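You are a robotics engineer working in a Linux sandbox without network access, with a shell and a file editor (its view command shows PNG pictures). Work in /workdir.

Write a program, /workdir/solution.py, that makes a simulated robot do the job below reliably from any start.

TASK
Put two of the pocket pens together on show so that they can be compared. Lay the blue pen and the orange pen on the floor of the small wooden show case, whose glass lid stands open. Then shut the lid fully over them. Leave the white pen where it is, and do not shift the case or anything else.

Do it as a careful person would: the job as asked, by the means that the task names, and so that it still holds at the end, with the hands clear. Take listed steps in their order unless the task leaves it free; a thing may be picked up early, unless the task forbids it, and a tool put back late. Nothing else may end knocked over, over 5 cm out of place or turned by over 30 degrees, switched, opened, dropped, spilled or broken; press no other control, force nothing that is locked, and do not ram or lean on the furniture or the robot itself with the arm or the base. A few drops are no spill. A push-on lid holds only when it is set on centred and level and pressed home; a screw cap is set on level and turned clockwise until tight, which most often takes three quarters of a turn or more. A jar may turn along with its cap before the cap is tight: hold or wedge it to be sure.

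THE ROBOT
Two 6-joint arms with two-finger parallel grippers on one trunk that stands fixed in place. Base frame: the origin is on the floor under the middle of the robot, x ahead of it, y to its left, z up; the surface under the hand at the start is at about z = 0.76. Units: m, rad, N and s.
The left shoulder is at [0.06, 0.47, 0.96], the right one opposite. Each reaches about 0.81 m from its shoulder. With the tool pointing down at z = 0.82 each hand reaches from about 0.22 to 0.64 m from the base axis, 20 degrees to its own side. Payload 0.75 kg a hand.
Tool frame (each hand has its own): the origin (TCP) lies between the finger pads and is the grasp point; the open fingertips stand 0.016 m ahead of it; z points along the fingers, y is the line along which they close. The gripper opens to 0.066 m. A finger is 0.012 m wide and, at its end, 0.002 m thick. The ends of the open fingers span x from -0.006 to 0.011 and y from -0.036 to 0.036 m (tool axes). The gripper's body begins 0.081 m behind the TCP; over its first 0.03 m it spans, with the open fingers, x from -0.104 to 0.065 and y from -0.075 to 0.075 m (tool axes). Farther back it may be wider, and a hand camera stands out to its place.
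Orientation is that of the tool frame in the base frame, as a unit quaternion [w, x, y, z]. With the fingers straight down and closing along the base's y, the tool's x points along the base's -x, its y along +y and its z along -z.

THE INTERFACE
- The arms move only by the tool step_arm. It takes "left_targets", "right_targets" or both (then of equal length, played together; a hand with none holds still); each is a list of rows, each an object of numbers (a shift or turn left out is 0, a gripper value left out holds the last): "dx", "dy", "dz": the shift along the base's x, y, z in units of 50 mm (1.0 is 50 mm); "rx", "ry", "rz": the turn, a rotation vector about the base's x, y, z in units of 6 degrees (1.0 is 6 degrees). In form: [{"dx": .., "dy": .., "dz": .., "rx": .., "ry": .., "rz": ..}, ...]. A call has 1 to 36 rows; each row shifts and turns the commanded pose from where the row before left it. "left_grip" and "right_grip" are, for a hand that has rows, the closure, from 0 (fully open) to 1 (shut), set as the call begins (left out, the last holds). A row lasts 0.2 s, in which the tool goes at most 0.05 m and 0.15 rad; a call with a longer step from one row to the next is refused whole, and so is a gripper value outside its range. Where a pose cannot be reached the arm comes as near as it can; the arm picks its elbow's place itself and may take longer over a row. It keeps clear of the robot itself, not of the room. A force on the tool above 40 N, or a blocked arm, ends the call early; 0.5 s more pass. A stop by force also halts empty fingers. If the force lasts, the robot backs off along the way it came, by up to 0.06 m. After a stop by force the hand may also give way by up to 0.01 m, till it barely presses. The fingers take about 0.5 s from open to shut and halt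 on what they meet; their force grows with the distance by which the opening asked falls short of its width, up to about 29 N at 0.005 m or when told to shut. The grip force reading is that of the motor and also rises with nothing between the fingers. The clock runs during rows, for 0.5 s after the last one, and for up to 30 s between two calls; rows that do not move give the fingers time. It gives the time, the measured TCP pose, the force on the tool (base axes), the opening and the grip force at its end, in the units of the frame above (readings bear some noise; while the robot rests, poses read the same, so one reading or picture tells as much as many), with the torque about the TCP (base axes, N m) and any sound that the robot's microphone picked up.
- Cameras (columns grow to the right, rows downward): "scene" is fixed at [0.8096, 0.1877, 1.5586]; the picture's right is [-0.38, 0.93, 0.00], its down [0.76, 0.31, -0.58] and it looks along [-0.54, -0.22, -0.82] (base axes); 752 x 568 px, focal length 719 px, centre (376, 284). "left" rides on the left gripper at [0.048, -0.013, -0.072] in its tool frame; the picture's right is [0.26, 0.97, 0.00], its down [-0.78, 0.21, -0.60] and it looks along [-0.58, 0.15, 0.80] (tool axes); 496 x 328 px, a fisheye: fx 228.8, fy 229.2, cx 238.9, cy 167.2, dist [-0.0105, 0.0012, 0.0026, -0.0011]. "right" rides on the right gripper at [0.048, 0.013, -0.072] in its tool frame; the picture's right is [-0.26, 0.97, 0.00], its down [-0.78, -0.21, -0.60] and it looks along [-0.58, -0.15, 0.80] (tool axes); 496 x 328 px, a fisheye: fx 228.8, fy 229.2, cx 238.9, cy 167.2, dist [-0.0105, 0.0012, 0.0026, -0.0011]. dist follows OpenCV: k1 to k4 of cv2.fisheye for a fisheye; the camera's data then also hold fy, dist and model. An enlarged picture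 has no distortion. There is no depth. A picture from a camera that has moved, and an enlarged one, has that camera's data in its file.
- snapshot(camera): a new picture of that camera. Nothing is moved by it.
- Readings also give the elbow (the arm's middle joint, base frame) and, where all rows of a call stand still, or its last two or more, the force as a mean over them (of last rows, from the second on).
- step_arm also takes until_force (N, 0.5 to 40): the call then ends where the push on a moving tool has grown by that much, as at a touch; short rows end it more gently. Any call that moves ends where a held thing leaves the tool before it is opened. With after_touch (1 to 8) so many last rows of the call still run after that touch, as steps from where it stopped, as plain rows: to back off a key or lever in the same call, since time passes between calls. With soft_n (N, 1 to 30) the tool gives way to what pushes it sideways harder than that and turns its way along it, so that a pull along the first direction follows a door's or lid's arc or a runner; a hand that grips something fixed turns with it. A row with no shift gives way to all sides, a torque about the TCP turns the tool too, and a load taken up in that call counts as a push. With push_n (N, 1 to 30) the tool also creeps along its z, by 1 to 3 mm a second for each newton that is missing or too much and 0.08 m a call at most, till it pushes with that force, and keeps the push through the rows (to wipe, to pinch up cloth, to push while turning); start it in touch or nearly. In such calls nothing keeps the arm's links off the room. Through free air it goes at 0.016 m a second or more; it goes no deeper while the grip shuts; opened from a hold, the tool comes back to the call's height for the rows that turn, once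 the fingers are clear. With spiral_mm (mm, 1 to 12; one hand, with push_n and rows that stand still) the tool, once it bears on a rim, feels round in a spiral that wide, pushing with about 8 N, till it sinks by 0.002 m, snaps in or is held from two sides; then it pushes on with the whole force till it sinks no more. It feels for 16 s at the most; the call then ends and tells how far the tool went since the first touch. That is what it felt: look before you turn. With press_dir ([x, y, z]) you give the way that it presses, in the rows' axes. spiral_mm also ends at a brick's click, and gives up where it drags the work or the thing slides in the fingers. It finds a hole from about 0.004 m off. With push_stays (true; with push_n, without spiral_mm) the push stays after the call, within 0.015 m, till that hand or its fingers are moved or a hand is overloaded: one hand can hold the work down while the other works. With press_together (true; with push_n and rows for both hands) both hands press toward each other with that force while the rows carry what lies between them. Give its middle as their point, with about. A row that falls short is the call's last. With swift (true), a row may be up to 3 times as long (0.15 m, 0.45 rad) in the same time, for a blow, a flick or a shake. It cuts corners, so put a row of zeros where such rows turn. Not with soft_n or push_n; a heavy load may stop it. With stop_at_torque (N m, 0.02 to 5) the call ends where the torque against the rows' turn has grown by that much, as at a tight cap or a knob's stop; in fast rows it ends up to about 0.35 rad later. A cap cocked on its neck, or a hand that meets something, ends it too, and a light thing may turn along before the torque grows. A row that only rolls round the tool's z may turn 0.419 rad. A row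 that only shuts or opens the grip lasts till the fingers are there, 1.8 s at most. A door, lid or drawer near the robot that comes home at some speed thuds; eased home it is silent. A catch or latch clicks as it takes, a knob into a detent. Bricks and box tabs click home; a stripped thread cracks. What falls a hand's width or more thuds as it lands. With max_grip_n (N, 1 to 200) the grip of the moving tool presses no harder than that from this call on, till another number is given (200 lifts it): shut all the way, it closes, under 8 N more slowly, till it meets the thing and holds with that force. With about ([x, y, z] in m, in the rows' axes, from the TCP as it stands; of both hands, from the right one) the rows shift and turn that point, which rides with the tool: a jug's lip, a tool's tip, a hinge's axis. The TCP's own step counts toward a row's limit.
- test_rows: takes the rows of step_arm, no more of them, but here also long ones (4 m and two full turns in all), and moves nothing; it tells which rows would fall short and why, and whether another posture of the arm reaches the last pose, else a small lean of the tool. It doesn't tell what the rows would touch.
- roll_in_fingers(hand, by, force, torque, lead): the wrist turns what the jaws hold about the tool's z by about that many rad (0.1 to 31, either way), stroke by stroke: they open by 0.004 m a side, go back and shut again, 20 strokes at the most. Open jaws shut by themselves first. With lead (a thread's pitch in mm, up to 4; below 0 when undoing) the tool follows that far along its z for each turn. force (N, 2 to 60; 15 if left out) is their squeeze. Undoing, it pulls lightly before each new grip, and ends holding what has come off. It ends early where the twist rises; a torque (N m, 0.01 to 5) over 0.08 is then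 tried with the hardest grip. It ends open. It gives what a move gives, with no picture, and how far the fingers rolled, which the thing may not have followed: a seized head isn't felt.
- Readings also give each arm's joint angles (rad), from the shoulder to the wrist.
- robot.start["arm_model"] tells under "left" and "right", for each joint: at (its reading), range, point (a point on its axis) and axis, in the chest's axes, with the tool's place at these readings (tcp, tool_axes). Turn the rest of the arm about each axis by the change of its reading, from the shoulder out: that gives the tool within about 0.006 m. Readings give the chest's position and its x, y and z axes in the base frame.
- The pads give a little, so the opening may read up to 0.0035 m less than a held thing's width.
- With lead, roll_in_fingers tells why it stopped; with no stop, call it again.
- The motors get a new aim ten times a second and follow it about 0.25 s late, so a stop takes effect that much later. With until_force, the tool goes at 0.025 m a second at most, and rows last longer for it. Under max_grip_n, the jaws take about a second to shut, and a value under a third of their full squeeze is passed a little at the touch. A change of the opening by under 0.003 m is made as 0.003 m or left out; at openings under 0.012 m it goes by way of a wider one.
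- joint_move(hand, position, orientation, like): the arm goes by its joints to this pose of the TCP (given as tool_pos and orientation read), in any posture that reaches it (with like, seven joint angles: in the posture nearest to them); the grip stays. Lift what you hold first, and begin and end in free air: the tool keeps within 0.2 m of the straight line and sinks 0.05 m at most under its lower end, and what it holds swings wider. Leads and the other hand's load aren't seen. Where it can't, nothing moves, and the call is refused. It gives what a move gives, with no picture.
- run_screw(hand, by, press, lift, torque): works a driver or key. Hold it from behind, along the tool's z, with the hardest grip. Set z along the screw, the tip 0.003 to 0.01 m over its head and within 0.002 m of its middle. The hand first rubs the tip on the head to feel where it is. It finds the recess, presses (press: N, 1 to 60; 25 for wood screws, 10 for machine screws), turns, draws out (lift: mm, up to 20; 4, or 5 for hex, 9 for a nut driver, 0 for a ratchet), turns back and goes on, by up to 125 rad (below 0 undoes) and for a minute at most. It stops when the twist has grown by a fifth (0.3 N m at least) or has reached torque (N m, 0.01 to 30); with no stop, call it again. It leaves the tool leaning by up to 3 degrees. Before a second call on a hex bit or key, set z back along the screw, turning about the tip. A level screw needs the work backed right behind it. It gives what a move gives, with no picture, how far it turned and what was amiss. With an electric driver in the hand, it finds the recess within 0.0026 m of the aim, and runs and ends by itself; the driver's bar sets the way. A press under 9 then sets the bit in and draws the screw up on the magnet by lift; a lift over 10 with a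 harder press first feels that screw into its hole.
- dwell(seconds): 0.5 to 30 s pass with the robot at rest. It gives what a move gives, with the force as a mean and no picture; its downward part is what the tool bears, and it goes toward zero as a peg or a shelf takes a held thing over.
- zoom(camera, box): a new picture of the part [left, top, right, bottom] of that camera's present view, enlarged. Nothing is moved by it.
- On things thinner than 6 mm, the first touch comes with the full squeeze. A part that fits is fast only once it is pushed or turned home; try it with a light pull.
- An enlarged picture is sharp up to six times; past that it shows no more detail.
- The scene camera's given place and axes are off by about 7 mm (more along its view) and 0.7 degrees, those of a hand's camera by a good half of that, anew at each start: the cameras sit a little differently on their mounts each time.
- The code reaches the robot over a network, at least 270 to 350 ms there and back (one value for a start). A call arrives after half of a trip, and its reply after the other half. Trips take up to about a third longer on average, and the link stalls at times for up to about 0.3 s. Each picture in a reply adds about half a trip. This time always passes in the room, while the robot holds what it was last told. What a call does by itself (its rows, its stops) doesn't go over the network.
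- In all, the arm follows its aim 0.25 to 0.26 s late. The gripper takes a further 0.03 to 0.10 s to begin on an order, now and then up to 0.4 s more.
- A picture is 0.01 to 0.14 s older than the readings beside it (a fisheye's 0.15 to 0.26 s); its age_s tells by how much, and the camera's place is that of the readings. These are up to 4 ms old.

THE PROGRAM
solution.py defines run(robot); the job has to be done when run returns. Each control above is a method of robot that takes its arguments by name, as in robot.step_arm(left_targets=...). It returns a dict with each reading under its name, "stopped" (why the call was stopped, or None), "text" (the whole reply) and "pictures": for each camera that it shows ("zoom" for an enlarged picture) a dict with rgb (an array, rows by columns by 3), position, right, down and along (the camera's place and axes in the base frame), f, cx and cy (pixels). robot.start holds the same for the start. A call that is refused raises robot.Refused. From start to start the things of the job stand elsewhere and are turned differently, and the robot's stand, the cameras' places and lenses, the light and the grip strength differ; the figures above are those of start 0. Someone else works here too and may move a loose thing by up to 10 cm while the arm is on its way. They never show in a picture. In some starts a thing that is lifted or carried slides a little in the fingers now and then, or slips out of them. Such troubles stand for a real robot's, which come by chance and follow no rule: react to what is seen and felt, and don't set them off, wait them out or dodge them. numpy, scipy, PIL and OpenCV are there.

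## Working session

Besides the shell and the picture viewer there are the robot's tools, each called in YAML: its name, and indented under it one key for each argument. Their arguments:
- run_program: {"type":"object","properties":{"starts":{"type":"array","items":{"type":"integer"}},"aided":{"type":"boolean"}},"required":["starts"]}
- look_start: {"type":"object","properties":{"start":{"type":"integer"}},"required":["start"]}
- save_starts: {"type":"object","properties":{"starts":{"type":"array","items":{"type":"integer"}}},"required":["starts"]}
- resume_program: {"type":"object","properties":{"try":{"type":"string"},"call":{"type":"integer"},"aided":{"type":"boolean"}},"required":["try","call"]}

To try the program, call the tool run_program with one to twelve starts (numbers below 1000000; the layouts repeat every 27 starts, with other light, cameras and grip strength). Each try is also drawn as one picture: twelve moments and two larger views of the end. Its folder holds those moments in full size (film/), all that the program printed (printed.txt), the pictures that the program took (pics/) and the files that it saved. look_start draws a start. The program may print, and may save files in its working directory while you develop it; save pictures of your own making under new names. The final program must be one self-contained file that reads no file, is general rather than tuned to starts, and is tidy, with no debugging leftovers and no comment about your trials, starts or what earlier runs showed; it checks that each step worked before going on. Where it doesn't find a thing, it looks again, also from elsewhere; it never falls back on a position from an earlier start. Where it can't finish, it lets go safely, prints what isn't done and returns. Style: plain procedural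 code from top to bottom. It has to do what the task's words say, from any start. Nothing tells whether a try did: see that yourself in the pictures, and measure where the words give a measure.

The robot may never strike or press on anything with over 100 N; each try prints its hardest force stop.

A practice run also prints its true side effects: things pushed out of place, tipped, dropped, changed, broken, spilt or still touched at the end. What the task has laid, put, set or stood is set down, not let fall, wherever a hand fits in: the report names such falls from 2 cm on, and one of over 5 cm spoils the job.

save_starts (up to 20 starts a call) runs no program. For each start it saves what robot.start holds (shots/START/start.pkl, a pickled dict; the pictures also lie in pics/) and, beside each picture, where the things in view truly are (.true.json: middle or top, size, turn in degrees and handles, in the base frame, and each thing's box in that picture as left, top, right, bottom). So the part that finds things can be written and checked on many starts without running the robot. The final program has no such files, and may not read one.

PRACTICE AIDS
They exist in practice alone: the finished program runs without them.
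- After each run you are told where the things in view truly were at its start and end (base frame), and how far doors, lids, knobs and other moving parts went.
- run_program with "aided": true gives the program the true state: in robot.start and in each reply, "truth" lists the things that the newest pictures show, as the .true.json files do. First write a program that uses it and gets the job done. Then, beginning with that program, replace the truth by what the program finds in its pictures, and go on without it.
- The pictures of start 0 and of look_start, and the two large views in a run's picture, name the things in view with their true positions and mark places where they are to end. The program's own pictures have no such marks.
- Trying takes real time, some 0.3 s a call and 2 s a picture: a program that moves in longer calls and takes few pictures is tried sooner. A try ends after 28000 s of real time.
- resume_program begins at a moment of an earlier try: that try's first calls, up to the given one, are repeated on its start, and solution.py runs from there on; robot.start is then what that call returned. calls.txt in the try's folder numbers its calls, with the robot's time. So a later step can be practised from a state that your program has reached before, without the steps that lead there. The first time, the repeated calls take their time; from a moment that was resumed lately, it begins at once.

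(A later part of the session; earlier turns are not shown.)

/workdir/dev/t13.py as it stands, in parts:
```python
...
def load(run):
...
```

```bash
cd /workdir && cat src/a_geometry.py src/b_vision.py
```

```text
"""Lay the blue and the orange pen in the show case, then ease its lid shut.

A pose is [x, y, z, heading, lean, roll]: the tool points down with its camera looking along the
heading, leans back from the heading by lean, and is tipped to the side by roll.
The case's frame has its origin on the table under the case's middle and x toward the hinge.
A box is (centre, axes, half sizes).
"""
import cv2
import numpy as np
from scipy.ndimage import map_coordinates
from scipy.spatial.transform import Rotation

DEG = np.pi / 180
UP = np.array([0.0, 0.0, 1.0])
TABLE = 0.76
MOST_STEPS = 16

CASE_HALF = np.array([0.056, 0.0732])
FLOOR_HALF = np.array([0.0477, 0.065])
FLOOR_Z, RIM_Z = 0.0056, 0.0235
HINGE = np.array([0.057, 0.0, 0.026])
LID_OPEN, LID_LENGTH, LID_BAR, TAB_END = 100 * DEG, 0.1135, 0.011, 0.128
LID_ANGLES = np.array([0, 6, 12, 25, 50, 75, 85, 100]) * DEG

COLOURS = ("blue", "orange")
PEN_HALF = np.array([0.055, 0.006, 0.0055])
BARREL, PLAIN_PART, SLIDER, WHOLE_PEN = (-0.052, 0.040), (-0.036, -0.008), (-0.002, 0.026), (-0.054, 0.052)
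PLAUSIBLE, SURE = -0.1, 0.14

SIDE = {"left": 1, "right": -1}
JOINTS = [0, 1, 3, 4, 5, 6]
JOINT_PLAY = np.array([0.0025, 0.0215, 0.005, 0.001, 0.002, 0.001])
REACH, WRIST, SAG = 0.58, 0.2, 0.055
WIDE, PICK_OPENING, RELEASE_OPENING = 0.066, 0.030, 0.021
GRIP_OFFSET, HOVER_HEIGHT, CARRY_HEIGHT = 0.010, 0.026, 0.046
PAD_X, TIP_Z = 0.0028, 0.0165
# A finger's cross-sections: the distance from its tip, its limits in x, and its inner and outer face.
FINGER = [(0, -0.0046, 0.0046, 0, 0.004), (0.01, -0.0085, 0.007, 0.001, 0.008), (0.02, -0.0123, 0.009, 0.0023, 0.012),
          (0.04, -0.02, 0.0131, 0.0046, 0.02), (0.055, -0.027, 0.02, 0.006, 0.03), (0.07, -0.03, 0.022, 0.007, 0.04),
          (0.09, -0.03, 0.022, 0.007, 0.04)]


# ---------------------------------------------------------------- geometry

def rotation(vector):
    return cv2.Rodrigues(np.array(vector, float))[0]


def rotation_vector(matrix):
    return Rotation.from_matrix(matrix).as_rotvec()


def about_z(angle):
    return rotation([0, 0, angle])


def level(heading):
    return np.array([np.cos(heading), np.sin(heading), 0.0])


def unit(v):
    return v / np.linalg.norm(v, axis=-1, keepdims=True)


def wrap(angle, period=2 * np.pi):
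    return (angle + period / 2) % period - period / 2


def grid(*axes):
    return np.stack(np.meshgrid(*axes, indexing="ij"), -1).reshape(-1, len(axes))


def span(half, step):
    return np.linspace(-half, half, 2 * int(round(half / step)) + 1)


def tool_axes(pose):
    return about_z(pose[3]) @ rotation([pose[5], 0, 0]) @ rotation([0, -pose[4], 0]) * [-1, 1, -1]


def raised(pose, height):
    return pose + [0, 0, height, 0, 0, 0]


def box(low, high, origin=np.zeros(3), axes=np.eye(3)):
    low, high = np.array(low), np.array(high)
    return origin + axes @ (low + high) / 2, axes, (high - low) / 2


def box_distance(points, centre, axes, half):
    beyond = np.abs((points - centre) @ axes) - half
    return np.linalg.norm(np.maximum(beyond, 0), axis=-1) + np.minimum(beyond.max(-1), 0)


def lid_axes(angle):
    """Along the lid from its hinge, along the hinge, and out of the lid's top."""
    c, s = np.cos(angle), np.sin(angle)
    return np.array([[-c, 0, s], [0, -1, 0], [s, 0, c]]).T


def lid_bars(angle):
    a, b, y, w = 0.0018, LID_LENGTH, CASE_HALF[1], LID_BAR
    bars = [(a, a + w, -y, y), (b - w, b, -y, y), (a, b, -y, w - y), (a, b, y - w, y)]
    return [box([a0, y0, 0.0014], [a1, y1, 0.008], HINGE, lid_axes(angle)) for a0, a1, y0, y1 in bars]


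def case_walls():
    (x, y), (X, Y) = FLOOR_HALF, CASE_HALF
    walls = [(-X, -x, -Y, Y), (x, X, -Y, Y), (-X, X, -Y, -y), (-X, X, y, Y)]
    return [box([x0, y0, FLOOR_Z], [x1, y1, RIM_Z]) for x0, x1, y0, y1 in walls]


def in_base_frame(case, boxes):
    return [(case["origin"] + case["axes"] @ centre, case["axes"] @ axes, half) for centre, axes, half in boxes]


def finger_sections(opening, side):
    """Points on cross-sections of one finger, from its tip back, in the tool frame."""
    return np.array([grid(PAD_X + np.linspace(x0, x1, 5), side * (opening / 2 + np.linspace(y0, y1, 3)), [TIP_Z - back])
                     for back, x0, x1, y0, y1 in FINGER])


def hand_points(opening):
    """Points on the fingers, their rail, both camera housings and the wrist, in the tool frame."""
    parts = [finger_sections(opening, side).reshape(-1, 3) for side in (-1, 1)]
    parts.append(grid(span(0.027, 0.018), span(0.075, 0.015), [-0.077, -0.106]))
    parts.append(grid(np.linspace(-0.104, -0.04, 5), span(0.022, 0.015), [-0.088, -0.115, -0.14]))
    parts.append(grid([0.04, 0.064], span(0.025, 0.015), [-0.072, -0.1]))
    parts.append(grid(span(0.035, 0.035), span(0.035, 0.035), [-0.13, -0.16, -0.19, -0.22]))
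    return np.vstack(parts)


# ---------------------------------------------------------------- pictures

def camera_pose(picture):
    return np.c_[picture["right"], picture["down"], picture["along"]], np.array(picture["position"])


def pixels(picture, camera, points):
    p = (points - camera[1]) @ camera[0]
    if picture.get("model") == "fisheye":
        radius = np.maximum(np.hypot(p[..., 0], p[..., 1]), 1e-9)
        angle = np.arctan2(radius, p[..., 2])
        scale = angle * np.polyval([*picture["dist"][::-1], 1], np.minimum(angle, 1.4) ** 2) / radius
    else:
        scale = 1 / np.maximum(p[..., 2], 1e-4)
    return np.stack([picture["cx"] + picture["f"] * scale * p[..., 0],
                     picture["cy"] + picture.get("fy", picture["f"]) * scale * p[..., 1]], -1)


def sample(image, uv):
    return map_coordinates(image, [uv[..., 1], uv[..., 0]], order=1, mode="nearest")


def picture_mask(picture, mount=None, opening=None):
    """1 where the picture shows the room, 0 on its border and, for a hand's camera, on the fingers."""
    rows, columns = picture["rgb"].shape[:2]
    mask = np.ones((rows, columns), np.uint8)
    if mount is not None:
        for side in (-1, 1):
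            uv = np.round(pixels(picture, mount, finger_sections(opening, side))).astype(np.int32)
            for near, far in zip(uv, uv[1:]):
                cv2.fillConvexPoly(mask, cv2.convexHull(np.r_[near, far]), 0)
        mask = cv2.erode(mask, np.ones((7, 7), np.uint8))
    if picture.get("model") == "fisheye":
        v, u = np.mgrid[:rows, :columns]
        mask[np.hypot(u - picture["cx"], v - picture["cy"]) > 1.03 * picture["f"]] = 0
    mask[:2] = mask[-2:] = mask[:, :2] = mask[:, -2:] = 0
    return mask.astype(np.float32)


def make_view(picture, camera, mask):
    """A picture with its camera's pose, its mask and its colours as shares of the table's colour."""
    rgb = cv2.GaussianBlur(picture["rgb"].astype(np.float32), (0, 0), 0.6)
    uv = pixels(picture, camera, grid(np.arange(0.28, 0.58, 0.006), span(0.36, 0.006), [TABLE]))
    uv = np.round(uv[sample(mask, uv) > 0.99]).astype(int)
    colours = rgb[uv[:, 1], uv[:, 0]] if len(uv) > 100 else rgb[mask > 0]
    brightness, warmth = colours.sum(1), colours[:, 0] / (colours[:, 2] + 1)
    colours = colours[(brightness >= 0.6 * np.percentile(brightness, 90)) & (warmth >= np.percentile(warmth, 20))]
    wood = np.percentile(colours, 60, axis=0) if len(colours) else rgb.max((0, 1))
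    return dict(picture, camera=camera, mask=mask, shares=(rgb / (wood + 1e-3)).astype(np.float32))


# ---------------------------------------------------------------- fitting a shape's edges to a picture

def hidden(boxes, eye, points):
    """Whether the line of sight through each point meets one of the boxes."""
    met = np.zeros(len(points), bool)
    for centre, axes, half in boxes:
        start, ray = (eye - centre) @ axes, (points - eye) @ axes
        ray[np.abs(ray) < 1e-9] = 1e-9
        a, b = (-half - start) / ray, (half - start) / ray
        met |= np.minimum(a, b).max(1) < np.maximum(a, b).min(1)
    return met


def outline(boxes, eye, others=()):
    """Points along the boxes' long edges that stand against the background, and the way out from each."""
    points, outward = [], []
    for centre, axes, half in boxes:
        e = (eye - centre) @ axes
        for k, si, sj in grid([0, 1, 2], [-1, 1], [-1, 1]):
            i, j = (k + 1) % 3, (k + 2) % 3
            if half[k] < 0.02 or (si * e[i] > half[i]) == (sj * e[j] > half[j]):
                continue
            along = span(half[k] - 0.005, 0.004)
            p = np.zeros((len(along), 3))
            p[:, k], p[:, i], p[:, j] = along, si * half[i], sj * half[j]
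            d = unit(np.cross(np.eye(3)[k], p - e))
            points.append(centre + p @ axes.T)
            outward.append(d * np.sign(d[:, i] * si + d[:, j] * sj)[:, None] @ axes.T)
    points, outward, every = np.vstack(points), np.vstack(outward), [*boxes, *others]
    free = ~hidden(every, eye, points + 0.002 * outward) & ~hidden(every, eye, points + 0.005 * outward)
    return points[free], outward[free]


def case_edges(eye, angle):
    """The case's outline (kind 0) and, under an open lid, the border of its felt (kind 1)."""
    lid = lid_bars(angle)
    p, d = outline([box([*-CASE_HALF, 0], [*CASE_HALF, RIM_Z]), *lid], eye)
    outer = ((p[:, 0] > 0.001 - CASE_HALF[0]) | (p[:, 2] > RIM_Z + 0.001)) & (p[:, 2] > 0.001)
    q, e = outline(case_walls(), eye, lid)
    inner = (np.abs(q[:, :2]) < FLOOR_HALF + 1e-4).all(1) & (angle > 60 * DEG)
    return np.r_[p[outer], q[inner]], np.r_[d[outer], e[inner]], np.repeat([0, 1], [outer.sum(), inner.sum()])


def case_images(view):
    """For each kind of edge, an image that is dark on the case's wood and bright beside it."""
    shares = np.maximum(view["shares"], 0)
    felt = np.clip(0.65 * np.sqrt(shares[..., 2]) - 1.3 * np.sqrt(shares[..., 0]), -0.5, 0) + 0.5
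    return [np.minimum(shares[..., 1:].min(2), 1), felt]


def finger_edges(eye):
    """The outline of the open fingers' ends."""
    points, outward = [], []
    for side in (-1, 1):
        corners = np.array([[0.0131, 0.02, -0.04], [0.0046, 0.004, 0], [0.0046, 0, 0], [-0.0046, 0, 0],
                            [-0.02, 0.0046, -0.04]])
        corners = (corners + [PAD_X, WIDE / 2, TIP_Z]) * [1, side, 1]
        for k, count, end in [(0, 14, 0.06), (2, 5, 0.15), (3, 10, 0.06)]:
            edge = corners[k + 1] - corners[k]
            p = corners[k] + np.linspace(end, 1 - end, count)[:, None] * edge
            d = unit(np.cross(edge, p - eye))
            points.append(p)
            outward.append(d * np.sign(((p - [0, side * (WIDE / 2 + 0.005), -0.01]) * d).sum(1))[:, None])
    return np.vstack(points), np.vstack(outward), np.zeros(sum(map(len, points)), int)


def sample_kinds(images, kinds, uv):
    values = np.zeros(uv.shape[:-1])
    for k, image in enumerate(images):
        values[kinds == k] = sample(image, uv[kinds == k])
    return values


def edge_contrast(view, images, edges, camera, shifts, depth):
    """The mean contrast across a shape's edges for each shift of the shape."""
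    points, outward, kinds = edges
    moved, out = points[:, None] + shifts, depth * outward[:, None]
    a, b = pixels(view, camera, moved + out), pixels(view, camera, moved - out)
    seen = sample(view["mask"], a) * sample(view["mask"], b)
    contrast = np.clip(sample_kinds(images, kinds, a) - sample_kinds(images, kinds, b), -0.3, 0.5)
    return (seen * contrast).sum(0) / (seen.sum(0) + 0.15 * len(points) + 1e-6)


def nearest_edges(view, images, kinds, uv, normals, reach):
    """How far along each normal the picture steps from dark to bright, whether it does, and whether it is in view."""
    steps = span(np.ceil(reach) + 2, 0.5)
    lines = uv[:, None] + steps[:, None] * normals[:, None]
    values, shown = sample_kinds(images, kinds, lines), sample(view["mask"], lines) > 0.99
    rise, steps, i = values[:, 6:] - values[:, :-6], steps[3:-3], np.arange(len(uv))
    merit = rise * np.exp(-0.25 * (steps / reach) ** 2) * (values[:, :-6] < 0.6) * shown[:, 6:] * shown[:, :-6]
    k = np.clip(merit.argmax(1), 1, len(steps) - 2)
    k = np.clip(k + np.argmax([rise[i, k - 1], rise[i, k], rise[i, k + 1]], 0) - 1, 1, len(steps) - 2)
    a, b, c = rise[i, k - 1], rise[i, k], rise[i, k + 1]
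    offsets = steps[k] + 0.5 * np.clip(0.5 * (a - c) / np.minimum(a - 2 * b + c, -1e-6), -1, 1)
    seen = sample(view["mask"], uv - 2 * normals) * sample(view["mask"], uv + 2 * normals) > 0.99
    return offsets, seen & (b > 0.1), seen


def fit_edges(view, images, edges_from, camera, prior, spread, reaches):
    """Move the camera, in the shape's frame, till the shape's edges lie on the picture's.

    Gives the camera, the number of edge points that fit and their share of those in view.
    """
    stiffness = 1 / np.repeat(spread, 3) ** 2
    for reach in reaches:
        points, outward, kinds = edges_from(camera[1])
        uv = pixels(view, camera, points)
        normals = unit(pixels(view, camera, points + 1e-4 * outward) - uv)
        offsets, found, seen = nearest_edges(view, images, kinds, uv, normals, reach)
        slopes = np.stack([((pixels(view, camera, points @ rotation(d[3:]).T + d[:3]) - uv) * normals).sum(1) / 1e-5
                           for d in 1e-5 * np.eye(6)], 1)
        turn = prior[0] @ camera[0].T
        drift, step = np.r_[prior[1] - turn @ camera[1], rotation_vector(turn)], np.zeros(6)
        for scale in (reach, reach / 2, max(1.2, reach / 3)):
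            weighted = slopes.T * found / (1 + ((offsets - slopes @ step) / scale) ** 2) ** 2 / 9
            step = np.linalg.solve(weighted @ slopes + np.diag(stiffness), weighted @ offsets - stiffness * drift)
        back = rotation(-step[3:])
        camera = back @ camera[0], back @ (camera[1] - step[:3])
    fitting = (found & (np.abs(offsets - slopes @ step) < 1.5)).sum()
    return camera, fitting, fitting / max(seen.sum(), 1)


def fit_mount(picture, rgb, mount):
    """A hand camera's true place on the gripper, from the open fingers, and the number of points that fit."""
    brightness = cv2.GaussianBlur(rgb.astype(np.float32).max(2), (0, 0), 0.6)
    images = [np.minimum(brightness / (np.percentile(brightness[:200, 100:400], 70) + 1), 1)]
    view, steps = dict(picture, mask=picture_mask(picture)), span(0.012, 0.0015)
    shifts = grid(steps, steps, steps)
    shift = shifts[edge_contrast(view, images, finger_edges(mount[1]), mount, shifts, 0.0012).argmax()]
    return fit_edges(view, images, finger_edges, (mount[0], mount[1] - shift), mount, [0.005, 0.004], [5, 4, 3, 3])[:2]


def in_case_frame(case, camera):
    return case["axes"].T @ camera[0], case["axes"].T @ (camera[1] - case["origin"])


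def search_case(view, case, half, step, turns):
    """The best match of the case within half of its given place: (contrast, case)."""
    images, shifts, best = case_images(view), grid(span(half[0], step), span(half[1], step), [0]), (-1, case)
    for turn in turns:
        turned = dict(case, axes=about_z(turn) @ case["axes"])
        camera = in_case_frame(turned, view["camera"])
        edges = [part[::2] for part in case_edges(camera[1], case["lid"])]
        contrast = edge_contrast(view, images, edges, camera, shifts, max(0.003, 0.7 * step))
        if contrast.max() > best[0]:
            best = contrast.max(), dict(turned, origin=case["origin"] + turned["axes"] @ shifts[contrast.argmax()])
    return best


def fit_case(view, case, half=0.03):
    """The camera's true pose in the frame of a case that stands near its given place, or None."""
    case = search_case(view, case, (half, half), 0.003, np.array([-4, 0, 4]) * DEG)[1]
    camera = in_case_frame(case, view["camera"])
    per_metre = view["f"] / np.linalg.norm(camera[1])
    reaches = [max(2.5, r * per_metre) for r in (0.008, 0.008, 0.006, 0.004, 0.003, 0.002, 0.002)]
    camera, fitting, share = fit_edges(view, case_images(view), lambda eye: case_edges(eye, case["lid"]),
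                                       camera, camera, [0.012, 0.05], reaches)
    return camera if fitting >= 50 and share >= 0.55 else None


def find_case(view):
    """The open case anywhere on the table before the robot, or None."""
    middle = dict(origin=np.array([0.42, 0.0, TABLE]), axes=np.eye(3), lid=LID_OPEN)
    case = search_case(view, middle, (0.18, 0.26), 0.008, span(32 * DEG, 8 * DEG))[1]
    fitted = fit_case(view, case, 0.012)
    if fitted is None:
        return None
    axes = view["camera"][0] @ fitted[0].T
    eye, sight = view["camera"][1], -axes @ fitted[1]
    return dict(case, origin=eye + sight * (TABLE - eye[2]) / sight[2], axes=about_z(rotation_vector(axes)[2]))


# ---------------------------------------------------------------- finding a pen

def colour_image(view, colour):
    red, green, blue = np.moveaxis(view["shares"], 2, 0)
    if colour == "white":
        return np.clip(np.minimum(blue - 1.08 * red, green - 0.75), 0, 0.2) * 2
    return np.clip(blue - 1.8 * red if colour == "blue" else red - 1.3 * blue, 0, 0.4)


def search_pen(view, colour, centre, half, case):
    """The level bar of this colour that stands out most within half of the centre: (contrast, place, heading).

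    The case's frame is left out, since its wood can look like the orange pen.
    """
    step, border = 0.002, 23
    xs, ys = span(half[0] + border * step, step), span(half[1] + border * step, step)
    places = centre + grid(xs, ys, [0]).reshape(len(xs), len(ys), 3)
    uv = pixels(view, view["camera"], places)
    frame = in_base_frame(case, case_walls() + lid_bars(case["lid"])) if case else []
    on_frame = hidden([(c, axes, size + 0.002) for c, axes, size in frame], view["camera"][1], places.reshape(-1, 3))
    seen = sample(view["mask"], uv)
    tint = sample(colour_image(view, colour), uv) * seen * ~on_frame.reshape(seen.shape)
    dx, dy = np.meshgrid(span(border * step, step), span(border * step, step), indexing="ij")
    inner = np.s_[border:-border, border:-border]
    best = (-1, centre, 0)
    for heading in np.arange(0, 180, 6) * DEG:
        along, across = dx * np.cos(heading) + dy * np.sin(heading), dy * np.cos(heading) - dx * np.sin(heading)
        means = []
        for middle, width, unseen in [(0, 0.004, 0.25), (-0.014, 0.004, 0.02), (0.014, 0.004, 0.02)]:
            band = ((np.abs(along) < 0.042) & (np.abs(across - middle) < width)).astype(np.float32)
            total, area = (cv2.filter2D(a, -1, band, borderType=cv2.BORDER_CONSTANT) for a in (tint, seen))
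            means.append(total / (area + unseen * band.sum()))
        contrast = (means[0] - np.maximum(means[1], means[2]))[inner]
        if contrast.max() > best[0]:
            best = contrast.max(), places[inner].reshape(-1, 3)[contrast.argmax()], heading
    return best


def pen_strip(view, image, centre, heading):
    """The image and the mask on a level strip along a pen, in steps of a millimetre."""
    along, across = span(0.085, 0.001), span(0.013, 0.001)
    places = centre + along[:, None, None] * level(heading) + across[:, None] * level(heading + np.pi / 2)
    uv = pixels(view, view["camera"], places)
    return along, across, sample(image, uv), sample(view["mask"], uv) > 0.99


def centre_line(view, colour, centre, heading):
    """Lay a line that runs roughly along a pen on the middle of its barrel."""
    image = colour_image(view, colour)
    for _ in range(3):
        along, across, tint, seen = pen_strip(view, image, centre, heading)
        tint = (tint - (tint * seen)[:, [0, -1]].max(1, keepdims=True)) * seen
        on = tint > max(0.03, 0.4 * np.percentile(tint, 93))
        rows = (on.sum(1) >= 4) & seen[:, 5:-5].all(1)
        if rows.sum() < 15:
            break
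        middles = (across[on.argmax(1)] + across[::-1][on[:, ::-1].argmax(1)]) / 2
        for _ in range(2):
            slope, offset = np.polyfit(along[rows], middles[rows], 1)
            misfit = np.abs(middles - offset - slope * along)
            rows &= misfit <= max(0.001, np.percentile(misfit[rows], 75))
        centre, heading = centre + offset * level(heading + np.pi / 2), heading + np.arctan(slope)
        centre = centre + along[rows][[0, -1]].mean() * level(heading)
    return centre, heading


def match_pen(view, colour, centre, heading, ways, scales):
    """Slide a pen's pattern along a line, either way round and at these scales.

    Glare can whiten a facet, so the barrel is told by its most coloured one, and the tip's end by the slider's detail.
    """
    along, across, tint, seen = pen_strip(view, colour_image(view, colour), centre, heading)
    shares = np.stack([pen_strip(view, view["shares"][..., k], centre, heading)[2] for k in range(3)], -1)
    on_pen = np.abs(across) < 0.0065
    coloured = np.maximum((tint * seen)[:, on_pen].max(1) - (tint * seen)[:, [0, -1]].max(1), 0)
    coloured = np.minimum(coloured / max(0.05, 0.6 * np.percentile(coloured, 90)), 1)
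    shown = np.maximum(seen[:, on_pen].all(1), coloured)
    inner = shares[:, np.abs(across) < 0.0015].mean(1)
    unlike = np.minimum(*[np.linalg.norm(inner - shares[:, edge].mean(1), axis=1) for edge in ([0, 1], [-2, -1])])
    solid = np.minimum(unlike / 0.25, 1)
    change = np.linalg.norm(np.roll(shares, 3, 0) - np.roll(shares, -3, 0), axis=2) * np.roll(seen, 3, 0) * np.roll(seen, -3, 0)
    detail = np.minimum(change[:, on_pen].max(1) / 0.35, 1)
    tries = grid(span(0.035, 0.001), ways, scales)
    at = (along - tries[:, :1]) * tries[:, 1:2] / tries[:, 2:]
    barrel, plain, slider, whole = (np.clip(np.minimum(at - a, b - at) / 0.003 + 0.5, 0, 1)
                                    for a, b in (BARREL, PLAIN_PART, SLIDER, WHOLE_PEN))
    weight = 1 / ((centre + np.outer(along, level(heading)) - view["camera"][1]) ** 2).sum(1)
    weight /= weight[len(along) // 2]
    misfit = (coloured - barrel) ** 2 @ (weight * shown) + 0.4 * (solid - whole) ** 2 @ (weight * seen.all(1))
    best = (misfit + 0.4 * (plain - slider) @ ((detail - 0.5) * shown) + 30 * (tries[:, 2] - 1) ** 2).argmin()
    shift, way, scale = tries[best]
    return dict(centre=centre + shift * level(heading), heading=heading + np.pi * (way < 0), scale=scale,
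                seen=barrel[best] @ shown / barrel[best].sum(), misfit=misfit[best] / max(whole[best] @ (weight * shown), 1))


def find_pen(view, colour, centre, half, case):
    """A pen that lies with its axis at the centre's height: its middle, the heading of its tip and more; or None."""
    contrast, place, heading = search_pen(view, colour, centre + 0.003 * UP, half, case)
    if contrast < 0.06:
        return None
    if colour == "white":
        return dict(centre=place - 0.003 * UP, heading=heading)
    pen = match_pen(view, colour, *centre_line(view, colour, place, heading), [-1, 1], np.arange(0.76, 1.35, 0.02))
    pen.update(centre=pen["centre"] - 0.003 * UP, contrast=contrast,
               likeness=2 * contrast - pen["misfit"] - abs(pen["scale"] - 1) / 2)
    return pen if pen["seen"] > 0.3 else None
```

```bash
cd /workdir && cat src/z_debug.py dev/build.sh dev/t46.py dev/mklift.py dev/ed.py; ls runs | tail -40; dev/build.sh clean; diff solution.py /tmp/clean_v2.py && echo same
```

```text
# ======== DEBUG ========
import pickle as _pk, time as _tm
np.set_printoptions(precision=1, suppress=True, linewidth=220)
_D = dict(views=[], job=None, truth={}, n=0)
def _wrap(name, after):
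    f = globals()[name]
    def g(*a, **k):
        if a and isinstance(a[0], dict) and 'robot' in a[0]: _D['job'] = a[0]
        r = f(*a, **k); after(r, *a, **k); return r
    globals()[name] = g
def _p(*a):
    s = ' '.join(map(str, a)); open('dbg.txt', 'a').write(f"{_D['job']['reply']['t']:6.1f} " + s + '\n')
def _pose(p): return f"{p[:3]*1000} {np.round(p[3:]/DEG,1)}"
def _T(n): return _D['truth'].get(n)
def _rel(job, name):
    t, c = _T(name), _T('show case')
    return None if t is None or c is None else np.r_[(np.array(t['centre']) - [*c['centre'][:2], TABLE]) * 1000, t['yaw'], t.get('tilt', 0)]
def _hv(v, job, hand):
    import inspect
    tag = [f.function for f in inspect.stack()[2:5] if f.function != 'g'][:2]
    _D['views'].append(dict(tag=tag, hand=hand, view={k: x for k, x in v.items() if k not in ('shares',)}, reply={k: x for k, x in job['reply'].items() if k != 'pictures'},
                            arm={k: x for k, x in job[hand].items() if k != 'brightest'}, case=job['case'] and dict(job['case']), pens=dict(job['pens']), truth=dict(_D['truth'])))
    _p('view', len(_D['views']) - 1, hand, tag, 'mount', job[hand]['mount_points'], (job[hand]['mount'][1] - job[hand]['given_mount'][1]) * 1000)
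_wrap('hand_view', _hv)
def _mv(r, job, hand, poses, *a, **k):
    R = job['reply']; snd = R.get('sound') or R.get('sounds') or ''
    _p('  move', hand[0], len(poses), _pose(poses[-1]), 'err', _pose(present_pose(job, hand) - poses[-1]), 'F', R[hand + '_contact_force'], 'op', R[hand + '_opening'], snd, '|'.join(l for l in R['text'].split('\n') if 'sound' in l or 'short' in l))
_wrap('move', _mv)
_wrap('touch_down', lambda r, *a: _p('touch', round(r * 1000, 1)))
_wrap('set_opening', lambda r, job, hand, o: None if o else _p('grip', job['reply'][hand + '_opening'], job['reply'][hand + '_grasp_force']))
_wrap('calibrate', lambda r, job, hand, v, half: _p('calibrate', r, job[hand]['shift'] * 1000, rotation_vector(job[hand]['turn']) / DEG))
def _fp(p, view, colour, *a):
    job = _D['job']
    if p is None or not job['case']: return _p('find', colour, p and 'ok')
    _p('find', colour, (p['centre'] - job['case']['origin']) * 1000, round(p['heading'] / DEG), {k: round(float(x), 2) for k, x in p.items() if k not in ('centre', 'heading')}, 'true', _rel(job, colour + ' slider pen'))
_wrap('find_pen', _fp)
_wrap('plan_grip', lambda r, job, hand, colour: _p('plan', hand, colour, round(r[0] * 1000, 1), np.array(r[1][:3]) / DEG, round(r[1][3], 3)))
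def _ch(r, job, hand, colour):
    place, axes = true_tool(job, hand); hold = job[hand]['hold']
    _p('hold', round(hold['offset'] * 1000, 1), hold['tip'], 'est', (place + axes @ held_pen(hold)[0] - job['case']['origin']) * 1000, 'true', _rel(job, colour + ' slider pen'), 'pitch', _pitch(colour), 'op', job['reply'][hand + '_opening'])
def _pitch(colour):
    t = _T(colour + ' slider pen')
    return t and round(float(np.degrees(np.arcsin(np.clip((t['foot_top_z'][1] - t['foot_top_z'][0] - 0.012) / 0.108, 0, 1)))))
_wrap('check_hold', _ch)
_wrap('lid_stages', lambda r, job, hand, tilts: _D.setdefault('tilts', {}).update({id(r): (tilts / DEG, r)}))
_wrap('plan_lid', lambda r, job, hand: _p('lidplan', hand, round(r[0] * 1000, 1), _D.pop('tilts')[id(r[1])][0]))
_wrap('note_perch', lambda r, case, eye, pen: _p('perch', (pen['perch'] - case['origin']) * 1000 if 'perch' in pen else None, (pen['centre'] - case['origin']) * 1000))
_wrap('take_hold', lambda r, job, *a: _p('picked', _pose(job[a[0]]['hold']['pose'])))
_wrap('shut_lid', lambda r, job, hand: _p('lid', job['case']['lid'] / DEG, (_T('show case lid') or {}).get('now')))
def _fc(c, view):
    job = _D['job']; b = job.get('case')
    _p('case', c and (c['origin'] * 1000).round(1), c and b and ((c['origin'] - b['origin']) * 1000, round(rotation_vector(c['axes'] @ b['axes'].T)[2] / DEG, 1)))
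_wrap('find_case', _fc)
_wrap('scene_view', lambda *a: None)
_run = run
def run(robot):
    import traceback, builtins
    class R:
        Refused = robot.Refused
        start = robot.start
        def __getattr__(self, n):
            def f(**k):
                r = getattr(robot, n)(**k)
                for t in r.get('truth') or []: _D['truth'][t['name']] = t
                _D.setdefault('calls', []).append((n, k, {a: b for a, b in r.items() if a not in ('pictures', 'text')}))
                if r.get('stopped'): _p('STOPPED', r['stopped'])
                return r
            return f
    for t in robot.start.get('truth') or []: _D['truth'][t['name']] = t
    _D['job'] = dict(reply=robot.start)
    globals()['print'] = lambda *a: (_p('PRINT', *a), builtins.print(*a))
    try: _run(R())
    except Exception: builtins.print(traceback.format_exc()[-900:])
    _pk.dump(({a: b for a, b in robot.start.items() if a != 'pictures'}, _D['calls']), open('calls.pkl', 'wb'))
    _pk.dump(_D['views'], open('views.pkl', 'wb'))
#!/bin/bash
cd /workdir; cat src/a_geometry.py src/b_vision.py src/c_arms.py src/d_task.py > dev/clean.py
if [ "$1" = clean ]; then cp dev/clean.py solution.py; else cat dev/clean.py src/z_debug.py > solution.py; fi
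python3 -c "import ast;ast.parse(open('solution.py').read())"; wc -l solution.py
import sys,pickle,numpy as np,cv2,glob,re
sys.path.insert(0,'dev'); import clean as S
V=pickle.load(open('runs/024_start131/views.pkl','rb'))
v=[v for v in V if v['hand']=='right' and v['tag'][0]=='check_hold'][1]
def slid(rgb):
    w=dict(v['view'],rgb=rgb); view=S.make_view(w,w['camera'],w['mask'])
    job={'reply':v['reply'],'right':v['arm']}; hold=dict(v['arm']['hold'],offset=0.010)
    place,axes=S.true_tool(job,'right'); middle,far=S.held_pen(hold)
    c,h=place+axes@middle,np.arctan2(axes[1]@far,axes[0]@far)
    p=S.match_pen(view,'orange',c+0.004*S.UP,h,[hold['tip']],[1]); return round((p['centre']-c)@S.level(h)*1000,1),round(p['misfit'],2)
print('level',slid(v['view']['rgb']),'pivoted',slid(cv2.imread('runs/022_start131/pics/096_right.png')[...,::-1].copy()))
rows=[]
for f in sorted(glob.glob('runs/0[12][0-9]_start*/dbg.txt')):
    if not '014'<=f.split('/')[1]<'024': continue
    last=None
    for l in open(f):
        if ' view ' in l: hand=l.split()[3]
        m=re.search(r"hold (\S+) (\S+) est \[([^\]]*)\] true \[([^\]]*)\]",l)
        if m:
            e,t=np.array(m[3].split(),float),np.array(m[4].split(),float); sg=-1 if hand=='left' else 1
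            last=(sg,float(m[2]),e[1]*sg,t[1]*sg) if abs(e[1])<15 and abs(e[0])<40 else None
        if 'PRINT' in l: last=None
        m=re.search(r"find (blue|orange) .* true \[([^\]]*)\]",l)
        if m and last and (m[1]=='blue')==(last[0]<0):
            t=np.array(m[2].split(),float); rows.append((*last,t[1]*last[0])); last=None
A=np.array(rows); print(len(A))
for sg in(-1,1):
  for tip in(-1,1):
    B=A[(A[:,0]==sg)&(A[:,1]==tip)]; print(sg,tip,len(B),'est',B[:,2].mean().round(1),B[:,2].std().round(1),'true over',B[:,3].mean().round(1),B[:,3].std().round(1),'final',B[:,4].mean().round(1),B[:,4].std().round(1),np.sort(B[:,4]))
"""dev only: repeated lifts"""
open('solution.py','a').write('''
MOST_STEPS = 12
def next_step(job):
    global GRIP_OFFSET
    i = _D['n']; _D['n'] += 1
    first = int(job['robot'].start['left_tool_pos'][0] * 1e4) % 2
    colour = COLOURS[(i // 6 + first) % 2]; hand = 'left' if colour == 'blue' else 'right'
    if not job['case'] or colour not in job['pens']: survey(job, [colour])
    if not job[hand]['calibrated'] or job['hand'] != hand: job['hand'] = hand; inspect_case(job, hand)
    GRIP_OFFSET = [0.01, 0.0, 0.022][i % 3]
    _p('CYCLE', i, hand, GRIP_OFFSET)
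    pick_up(job, hand, colour)
    hold = job[hand]['hold']; check_hold(job, hand, colour)
    up = raised(hold['pose'], CARRY_HEIGHT)
    settle(job, hand, [up], 0.05, 0.003); check_hold(job, hand, colour)
    away = up + [0, SIDE[hand] * 0.08, 0, 0, 0, 0]
    settle(job, hand, [away, up], 0.06, 0.003); check_hold(job, hand, colour)
    touch_down(job, hand, hold['pose']); del job[hand]['hold']
    job['pens'][colour] = dict(centre=np.r_[hold['pose'][:2] + hold['offset'] * level(hold['pose'][3])[:2], TABLE + PEN_HALF[2]], heading=hold['pose'][3])
    release(job, hand); set_opening(job, hand, WIDE)
''')
def sub(f,a,b):
    f='/workdir/src/'+{'g':'a_geometry','v':'b_vision','c':'c_arms','d':'d_task','z':'z_debug'}[f]+'.py'
    s=open(f).read(); assert s.count(a)==1,(f,a,s.count(a)); open(f,'w').write(s.replace(a,b))
def rep(f,a,b,new):
    f='/workdir/src/'+{'g':'a_geometry','v':'b_vision','c':'c_arms','d':'d_task','z':'z_debug'}[f]+'.py'
    s=open(f).read(); i=s.index(a); j=s.index(b,i+1) if b else len(s); open(f,'w').write(s[:i]+new+s[j:])
018_start111
018_start112
018_start113
019_start114
019_start115
019_start116
019_start117
019_start118
019_start119
019_start120
019_start121
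019_start122
019_start123
020_start0
020_start1
020_start10
020_start12
020_start6
020_start9
021_start1
021_start14
021_start5
021_start9
022_start124
022_start125
022_start126
022_start127
022_start128
022_start129
022_start130
022_start131
022_start132
022_start133
022_start134
023_start127
023_start131
024_start10
024_start131
024_start16
024_start26
1162 solution.py
same
```

```bash
cd /workdir && ls runs/022_start131 runs/022_start131/pics | head -150 | tr '\n' ' '; echo; cat runs/022_start131/printed.txt; sed -n 1,125p runs/022_start131/calls.txt | cut -c1-170
```

```text
runs/022_start131: calls.txt film film.png pics printed.txt solution.py  runs/022_start131/pics: 000_left.json 000_left.png 000_right.json 000_right.png 000_scene.json 000_scene.png 001_scene.json 001_scene.png 004_scene.json 004_scene.png 006_left.json 006_left.png 009_left.json 009_left.png 014_left.json 014_left.png 024_scene.json 024_scene.png 025_left.json 025_left.png 029_scene.json 029_scene.png 030_left.json 030_left.png 041_scene.json 041_scene.png 045_left.json 045_left.png 048_scene.json 048_scene.png 051_right.json 051_right.png 054_right.json 054_right.png 059_right.json 059_right.png 072_scene.json 072_scene.png 073_scene.json 073_scene.png 077_right.json 077_right.png 079_right.json 079_right.png 084_right.json 084_right.png 095_scene.json 095_scene.png 096_right.json 096_right.png 102_scene.json 102_scene.png 116_scene.json 116_scene.png 117_scene.json 117_scene.png 120_right.json 120_right.png 123_scene.json 123_scene.png 125_left.json 125_left.png 128_scene.json 128_scene.png 130_right.json 130_right.png 133_scene.json 133_scene.png 135_left.json 135_left.png 137_scene.json 137_scene.png 139_right.json 139_right.png 142_scene.json 142_scene.png 144_left.json 144_left.png 146_scene.json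 146_scene.png 148_right.json 148_right.png 150_scene.json 150_scene.png 152_left.json 152_left.png 154_scene.json 154_scene.png 156_right.json 156_right.png 158_scene.json 158_scene.png 160_left.json 160_left.png 162_scene.json 162_scene.png 164_right.json 164_right.png 166_scene.json 166_scene.png 168_left.json 168_left.png 170_scene.json 170_scene.png 172_right.json 172_right.png 174_right.json 174_right.png 179_right.json 179_right.png 188_scene.json 188_scene.png 189_right.json 189_right.png 192_scene.json 192_scene.png 193_right.json 193_right.png 205_scene.json 205_scene.png 208_right.json 208_right.png 
Trying again: the right arm was stopped: stopped in row 5 (right hand): the held thing left the tool; the commanded pose is now the measured one
Trying again: the case has been moved
Not done: the lid is not shut
1 0.2 s snapshot
2 7.8 s step_arm
3 8.2 s snapshot
4 13.1 s step_arm
5 13.4 s snapshot
6 17.6 s step_arm
7 17.9 s snapshot
8 20.5 s step_arm
9 22.4 s step_arm
10 23.7 s step_arm
11 24.1 s snapshot
12 25.9 s step_arm
13 27.4 s step_arm
14 28.8 s step_arm
15 30.1 s step_arm
16 31.2 s step_arm
17 32.7 s step_arm
18 34.8 s step_arm
19 35.2 s snapshot
20 36.7 s snapshot
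21 41.9 s step_arm
22 43.2 s step_arm
23 43.6 s snapshot
24 44.9 s snapshot
25 46.8 s step_arm
26 48.5 s step_arm
27 50.0 s step_arm
28 51.3 s step_arm
29 52.6 s step_arm
30 53.7 s step_arm
31 55.6 s step_arm
32 57.9 s step_arm
33 58.4 s snapshot
34 61.1 s step_arm
35 63.6 s step_arm
36 64.0 s snapshot
37 71.7 s step_arm
38 72.1 s snapshot
39 77.8 s step_arm
40 78.2 s snapshot
41 83.4 s step_arm
42 83.8 s snapshot
43 87.0 s step_arm
44 88.9 s step_arm
45 90.2 s step_arm
46 90.5 s snapshot
47 92.4 s step_arm
48 93.9 s step_arm
49 95.2 s step_arm
50 96.7 s step_arm
51 98.0 s step_arm
52 99.6 s step_arm
53 101.9 s step_arm
54 103.3 s step_arm
55 105.5 s step_arm
56 105.9 s snapshot
57 109.4 s snapshot
58 113.2 s step_arm
59 115.8 s step_arm
60 116.2 s snapshot
61 121.2 s step_arm
62 121.6 s snapshot
63 124.6 s step_arm
64 126.5 s step_arm
65 128.0 s step_arm
66 128.3 s snapshot
67 130.4 s step_arm
68 131.9 s step_arm
69 133.3 s step_arm
70 134.6 s step_arm
71 135.8 s step_arm
72 137.2 s step_arm
73 139.3 s step_arm
74 140.6 s step_arm
75 141.0 s snapshot
76 142.4 s snapshot
77 149.2 s step_arm
78 150.6 s step_arm
79 151.9 s step_arm
80 153.3 s step_arm
81 153.7 s snapshot
82 156.0 s step_arm
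83 160.2 s step_arm
84 161.4 s step_arm
85 163.1 s step_arm
86 164.9 s step_arm
87 166.4 s step_arm
88 167.8 s step_arm
89 169.0 s step_arm
90 170.1 s step_arm
91 172.5 s step_arm
92 174.6 s step_arm
93 175.0 s snapshot
94 178.3 s snapshot
95 182.8 s step_arm
96 185.3 s step_arm
97 185.8 s snapshot
98 192.3 s step_arm
99 192.7 s snapshot
100 197.5 s step_arm
101 197.9 s snapshot
102 204.3 s step_arm
103 204.7 s snapshot
104 210.9 s step_arm
105 211.4 s snapshot
106 217.7 s step_arm
107 218.0 s snapshot
108 222.6 s step_arm
109 223.1 s snapshot
110 229.2 s step_arm
111 229.8 s snapshot
112 236.2 s step_arm
113 236.6 s snapshot
114 243.0 s step_arm
115 243.3 s snapshot
116 248.0 s step_arm
117 248.4 s snapshot
118 254.6 s step_arm
119 255.0 s snapshot
120 261.2 s step_arm
121 261.5 s snapshot
122 267.8 s step_arm
123 268.1 s snapshot
124 272.7 s step_arm
125 273.1 s snapshot
```

```bash
cd /workdir && python3 - <<'E'
import cv2,pickle,numpy as np
V=pickle.load(open('runs/024_start131/views.pkl','rb'))
vs=[v for v in V if v['hand']=='right' and v['tag'][0]=='check_hold']
a=[cv2.imread('runs/022_start131/pics/084_right.png'),cv2.imread('runs/022_start131/pics/096_right.png')]
b=[vs[0]['view']['rgb'][...,::-1],vs[1]['view']['rgb'][...,::-1]]
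m=np.vstack([np.hstack(a),np.hstack(b)])
cv2.imwrite('dev/m1.png',cv2.resize(m,None,fx=1.5,fy=1.5,interpolation=cv2.INTER_CUBIC))
E
```

```text
(no output)
```

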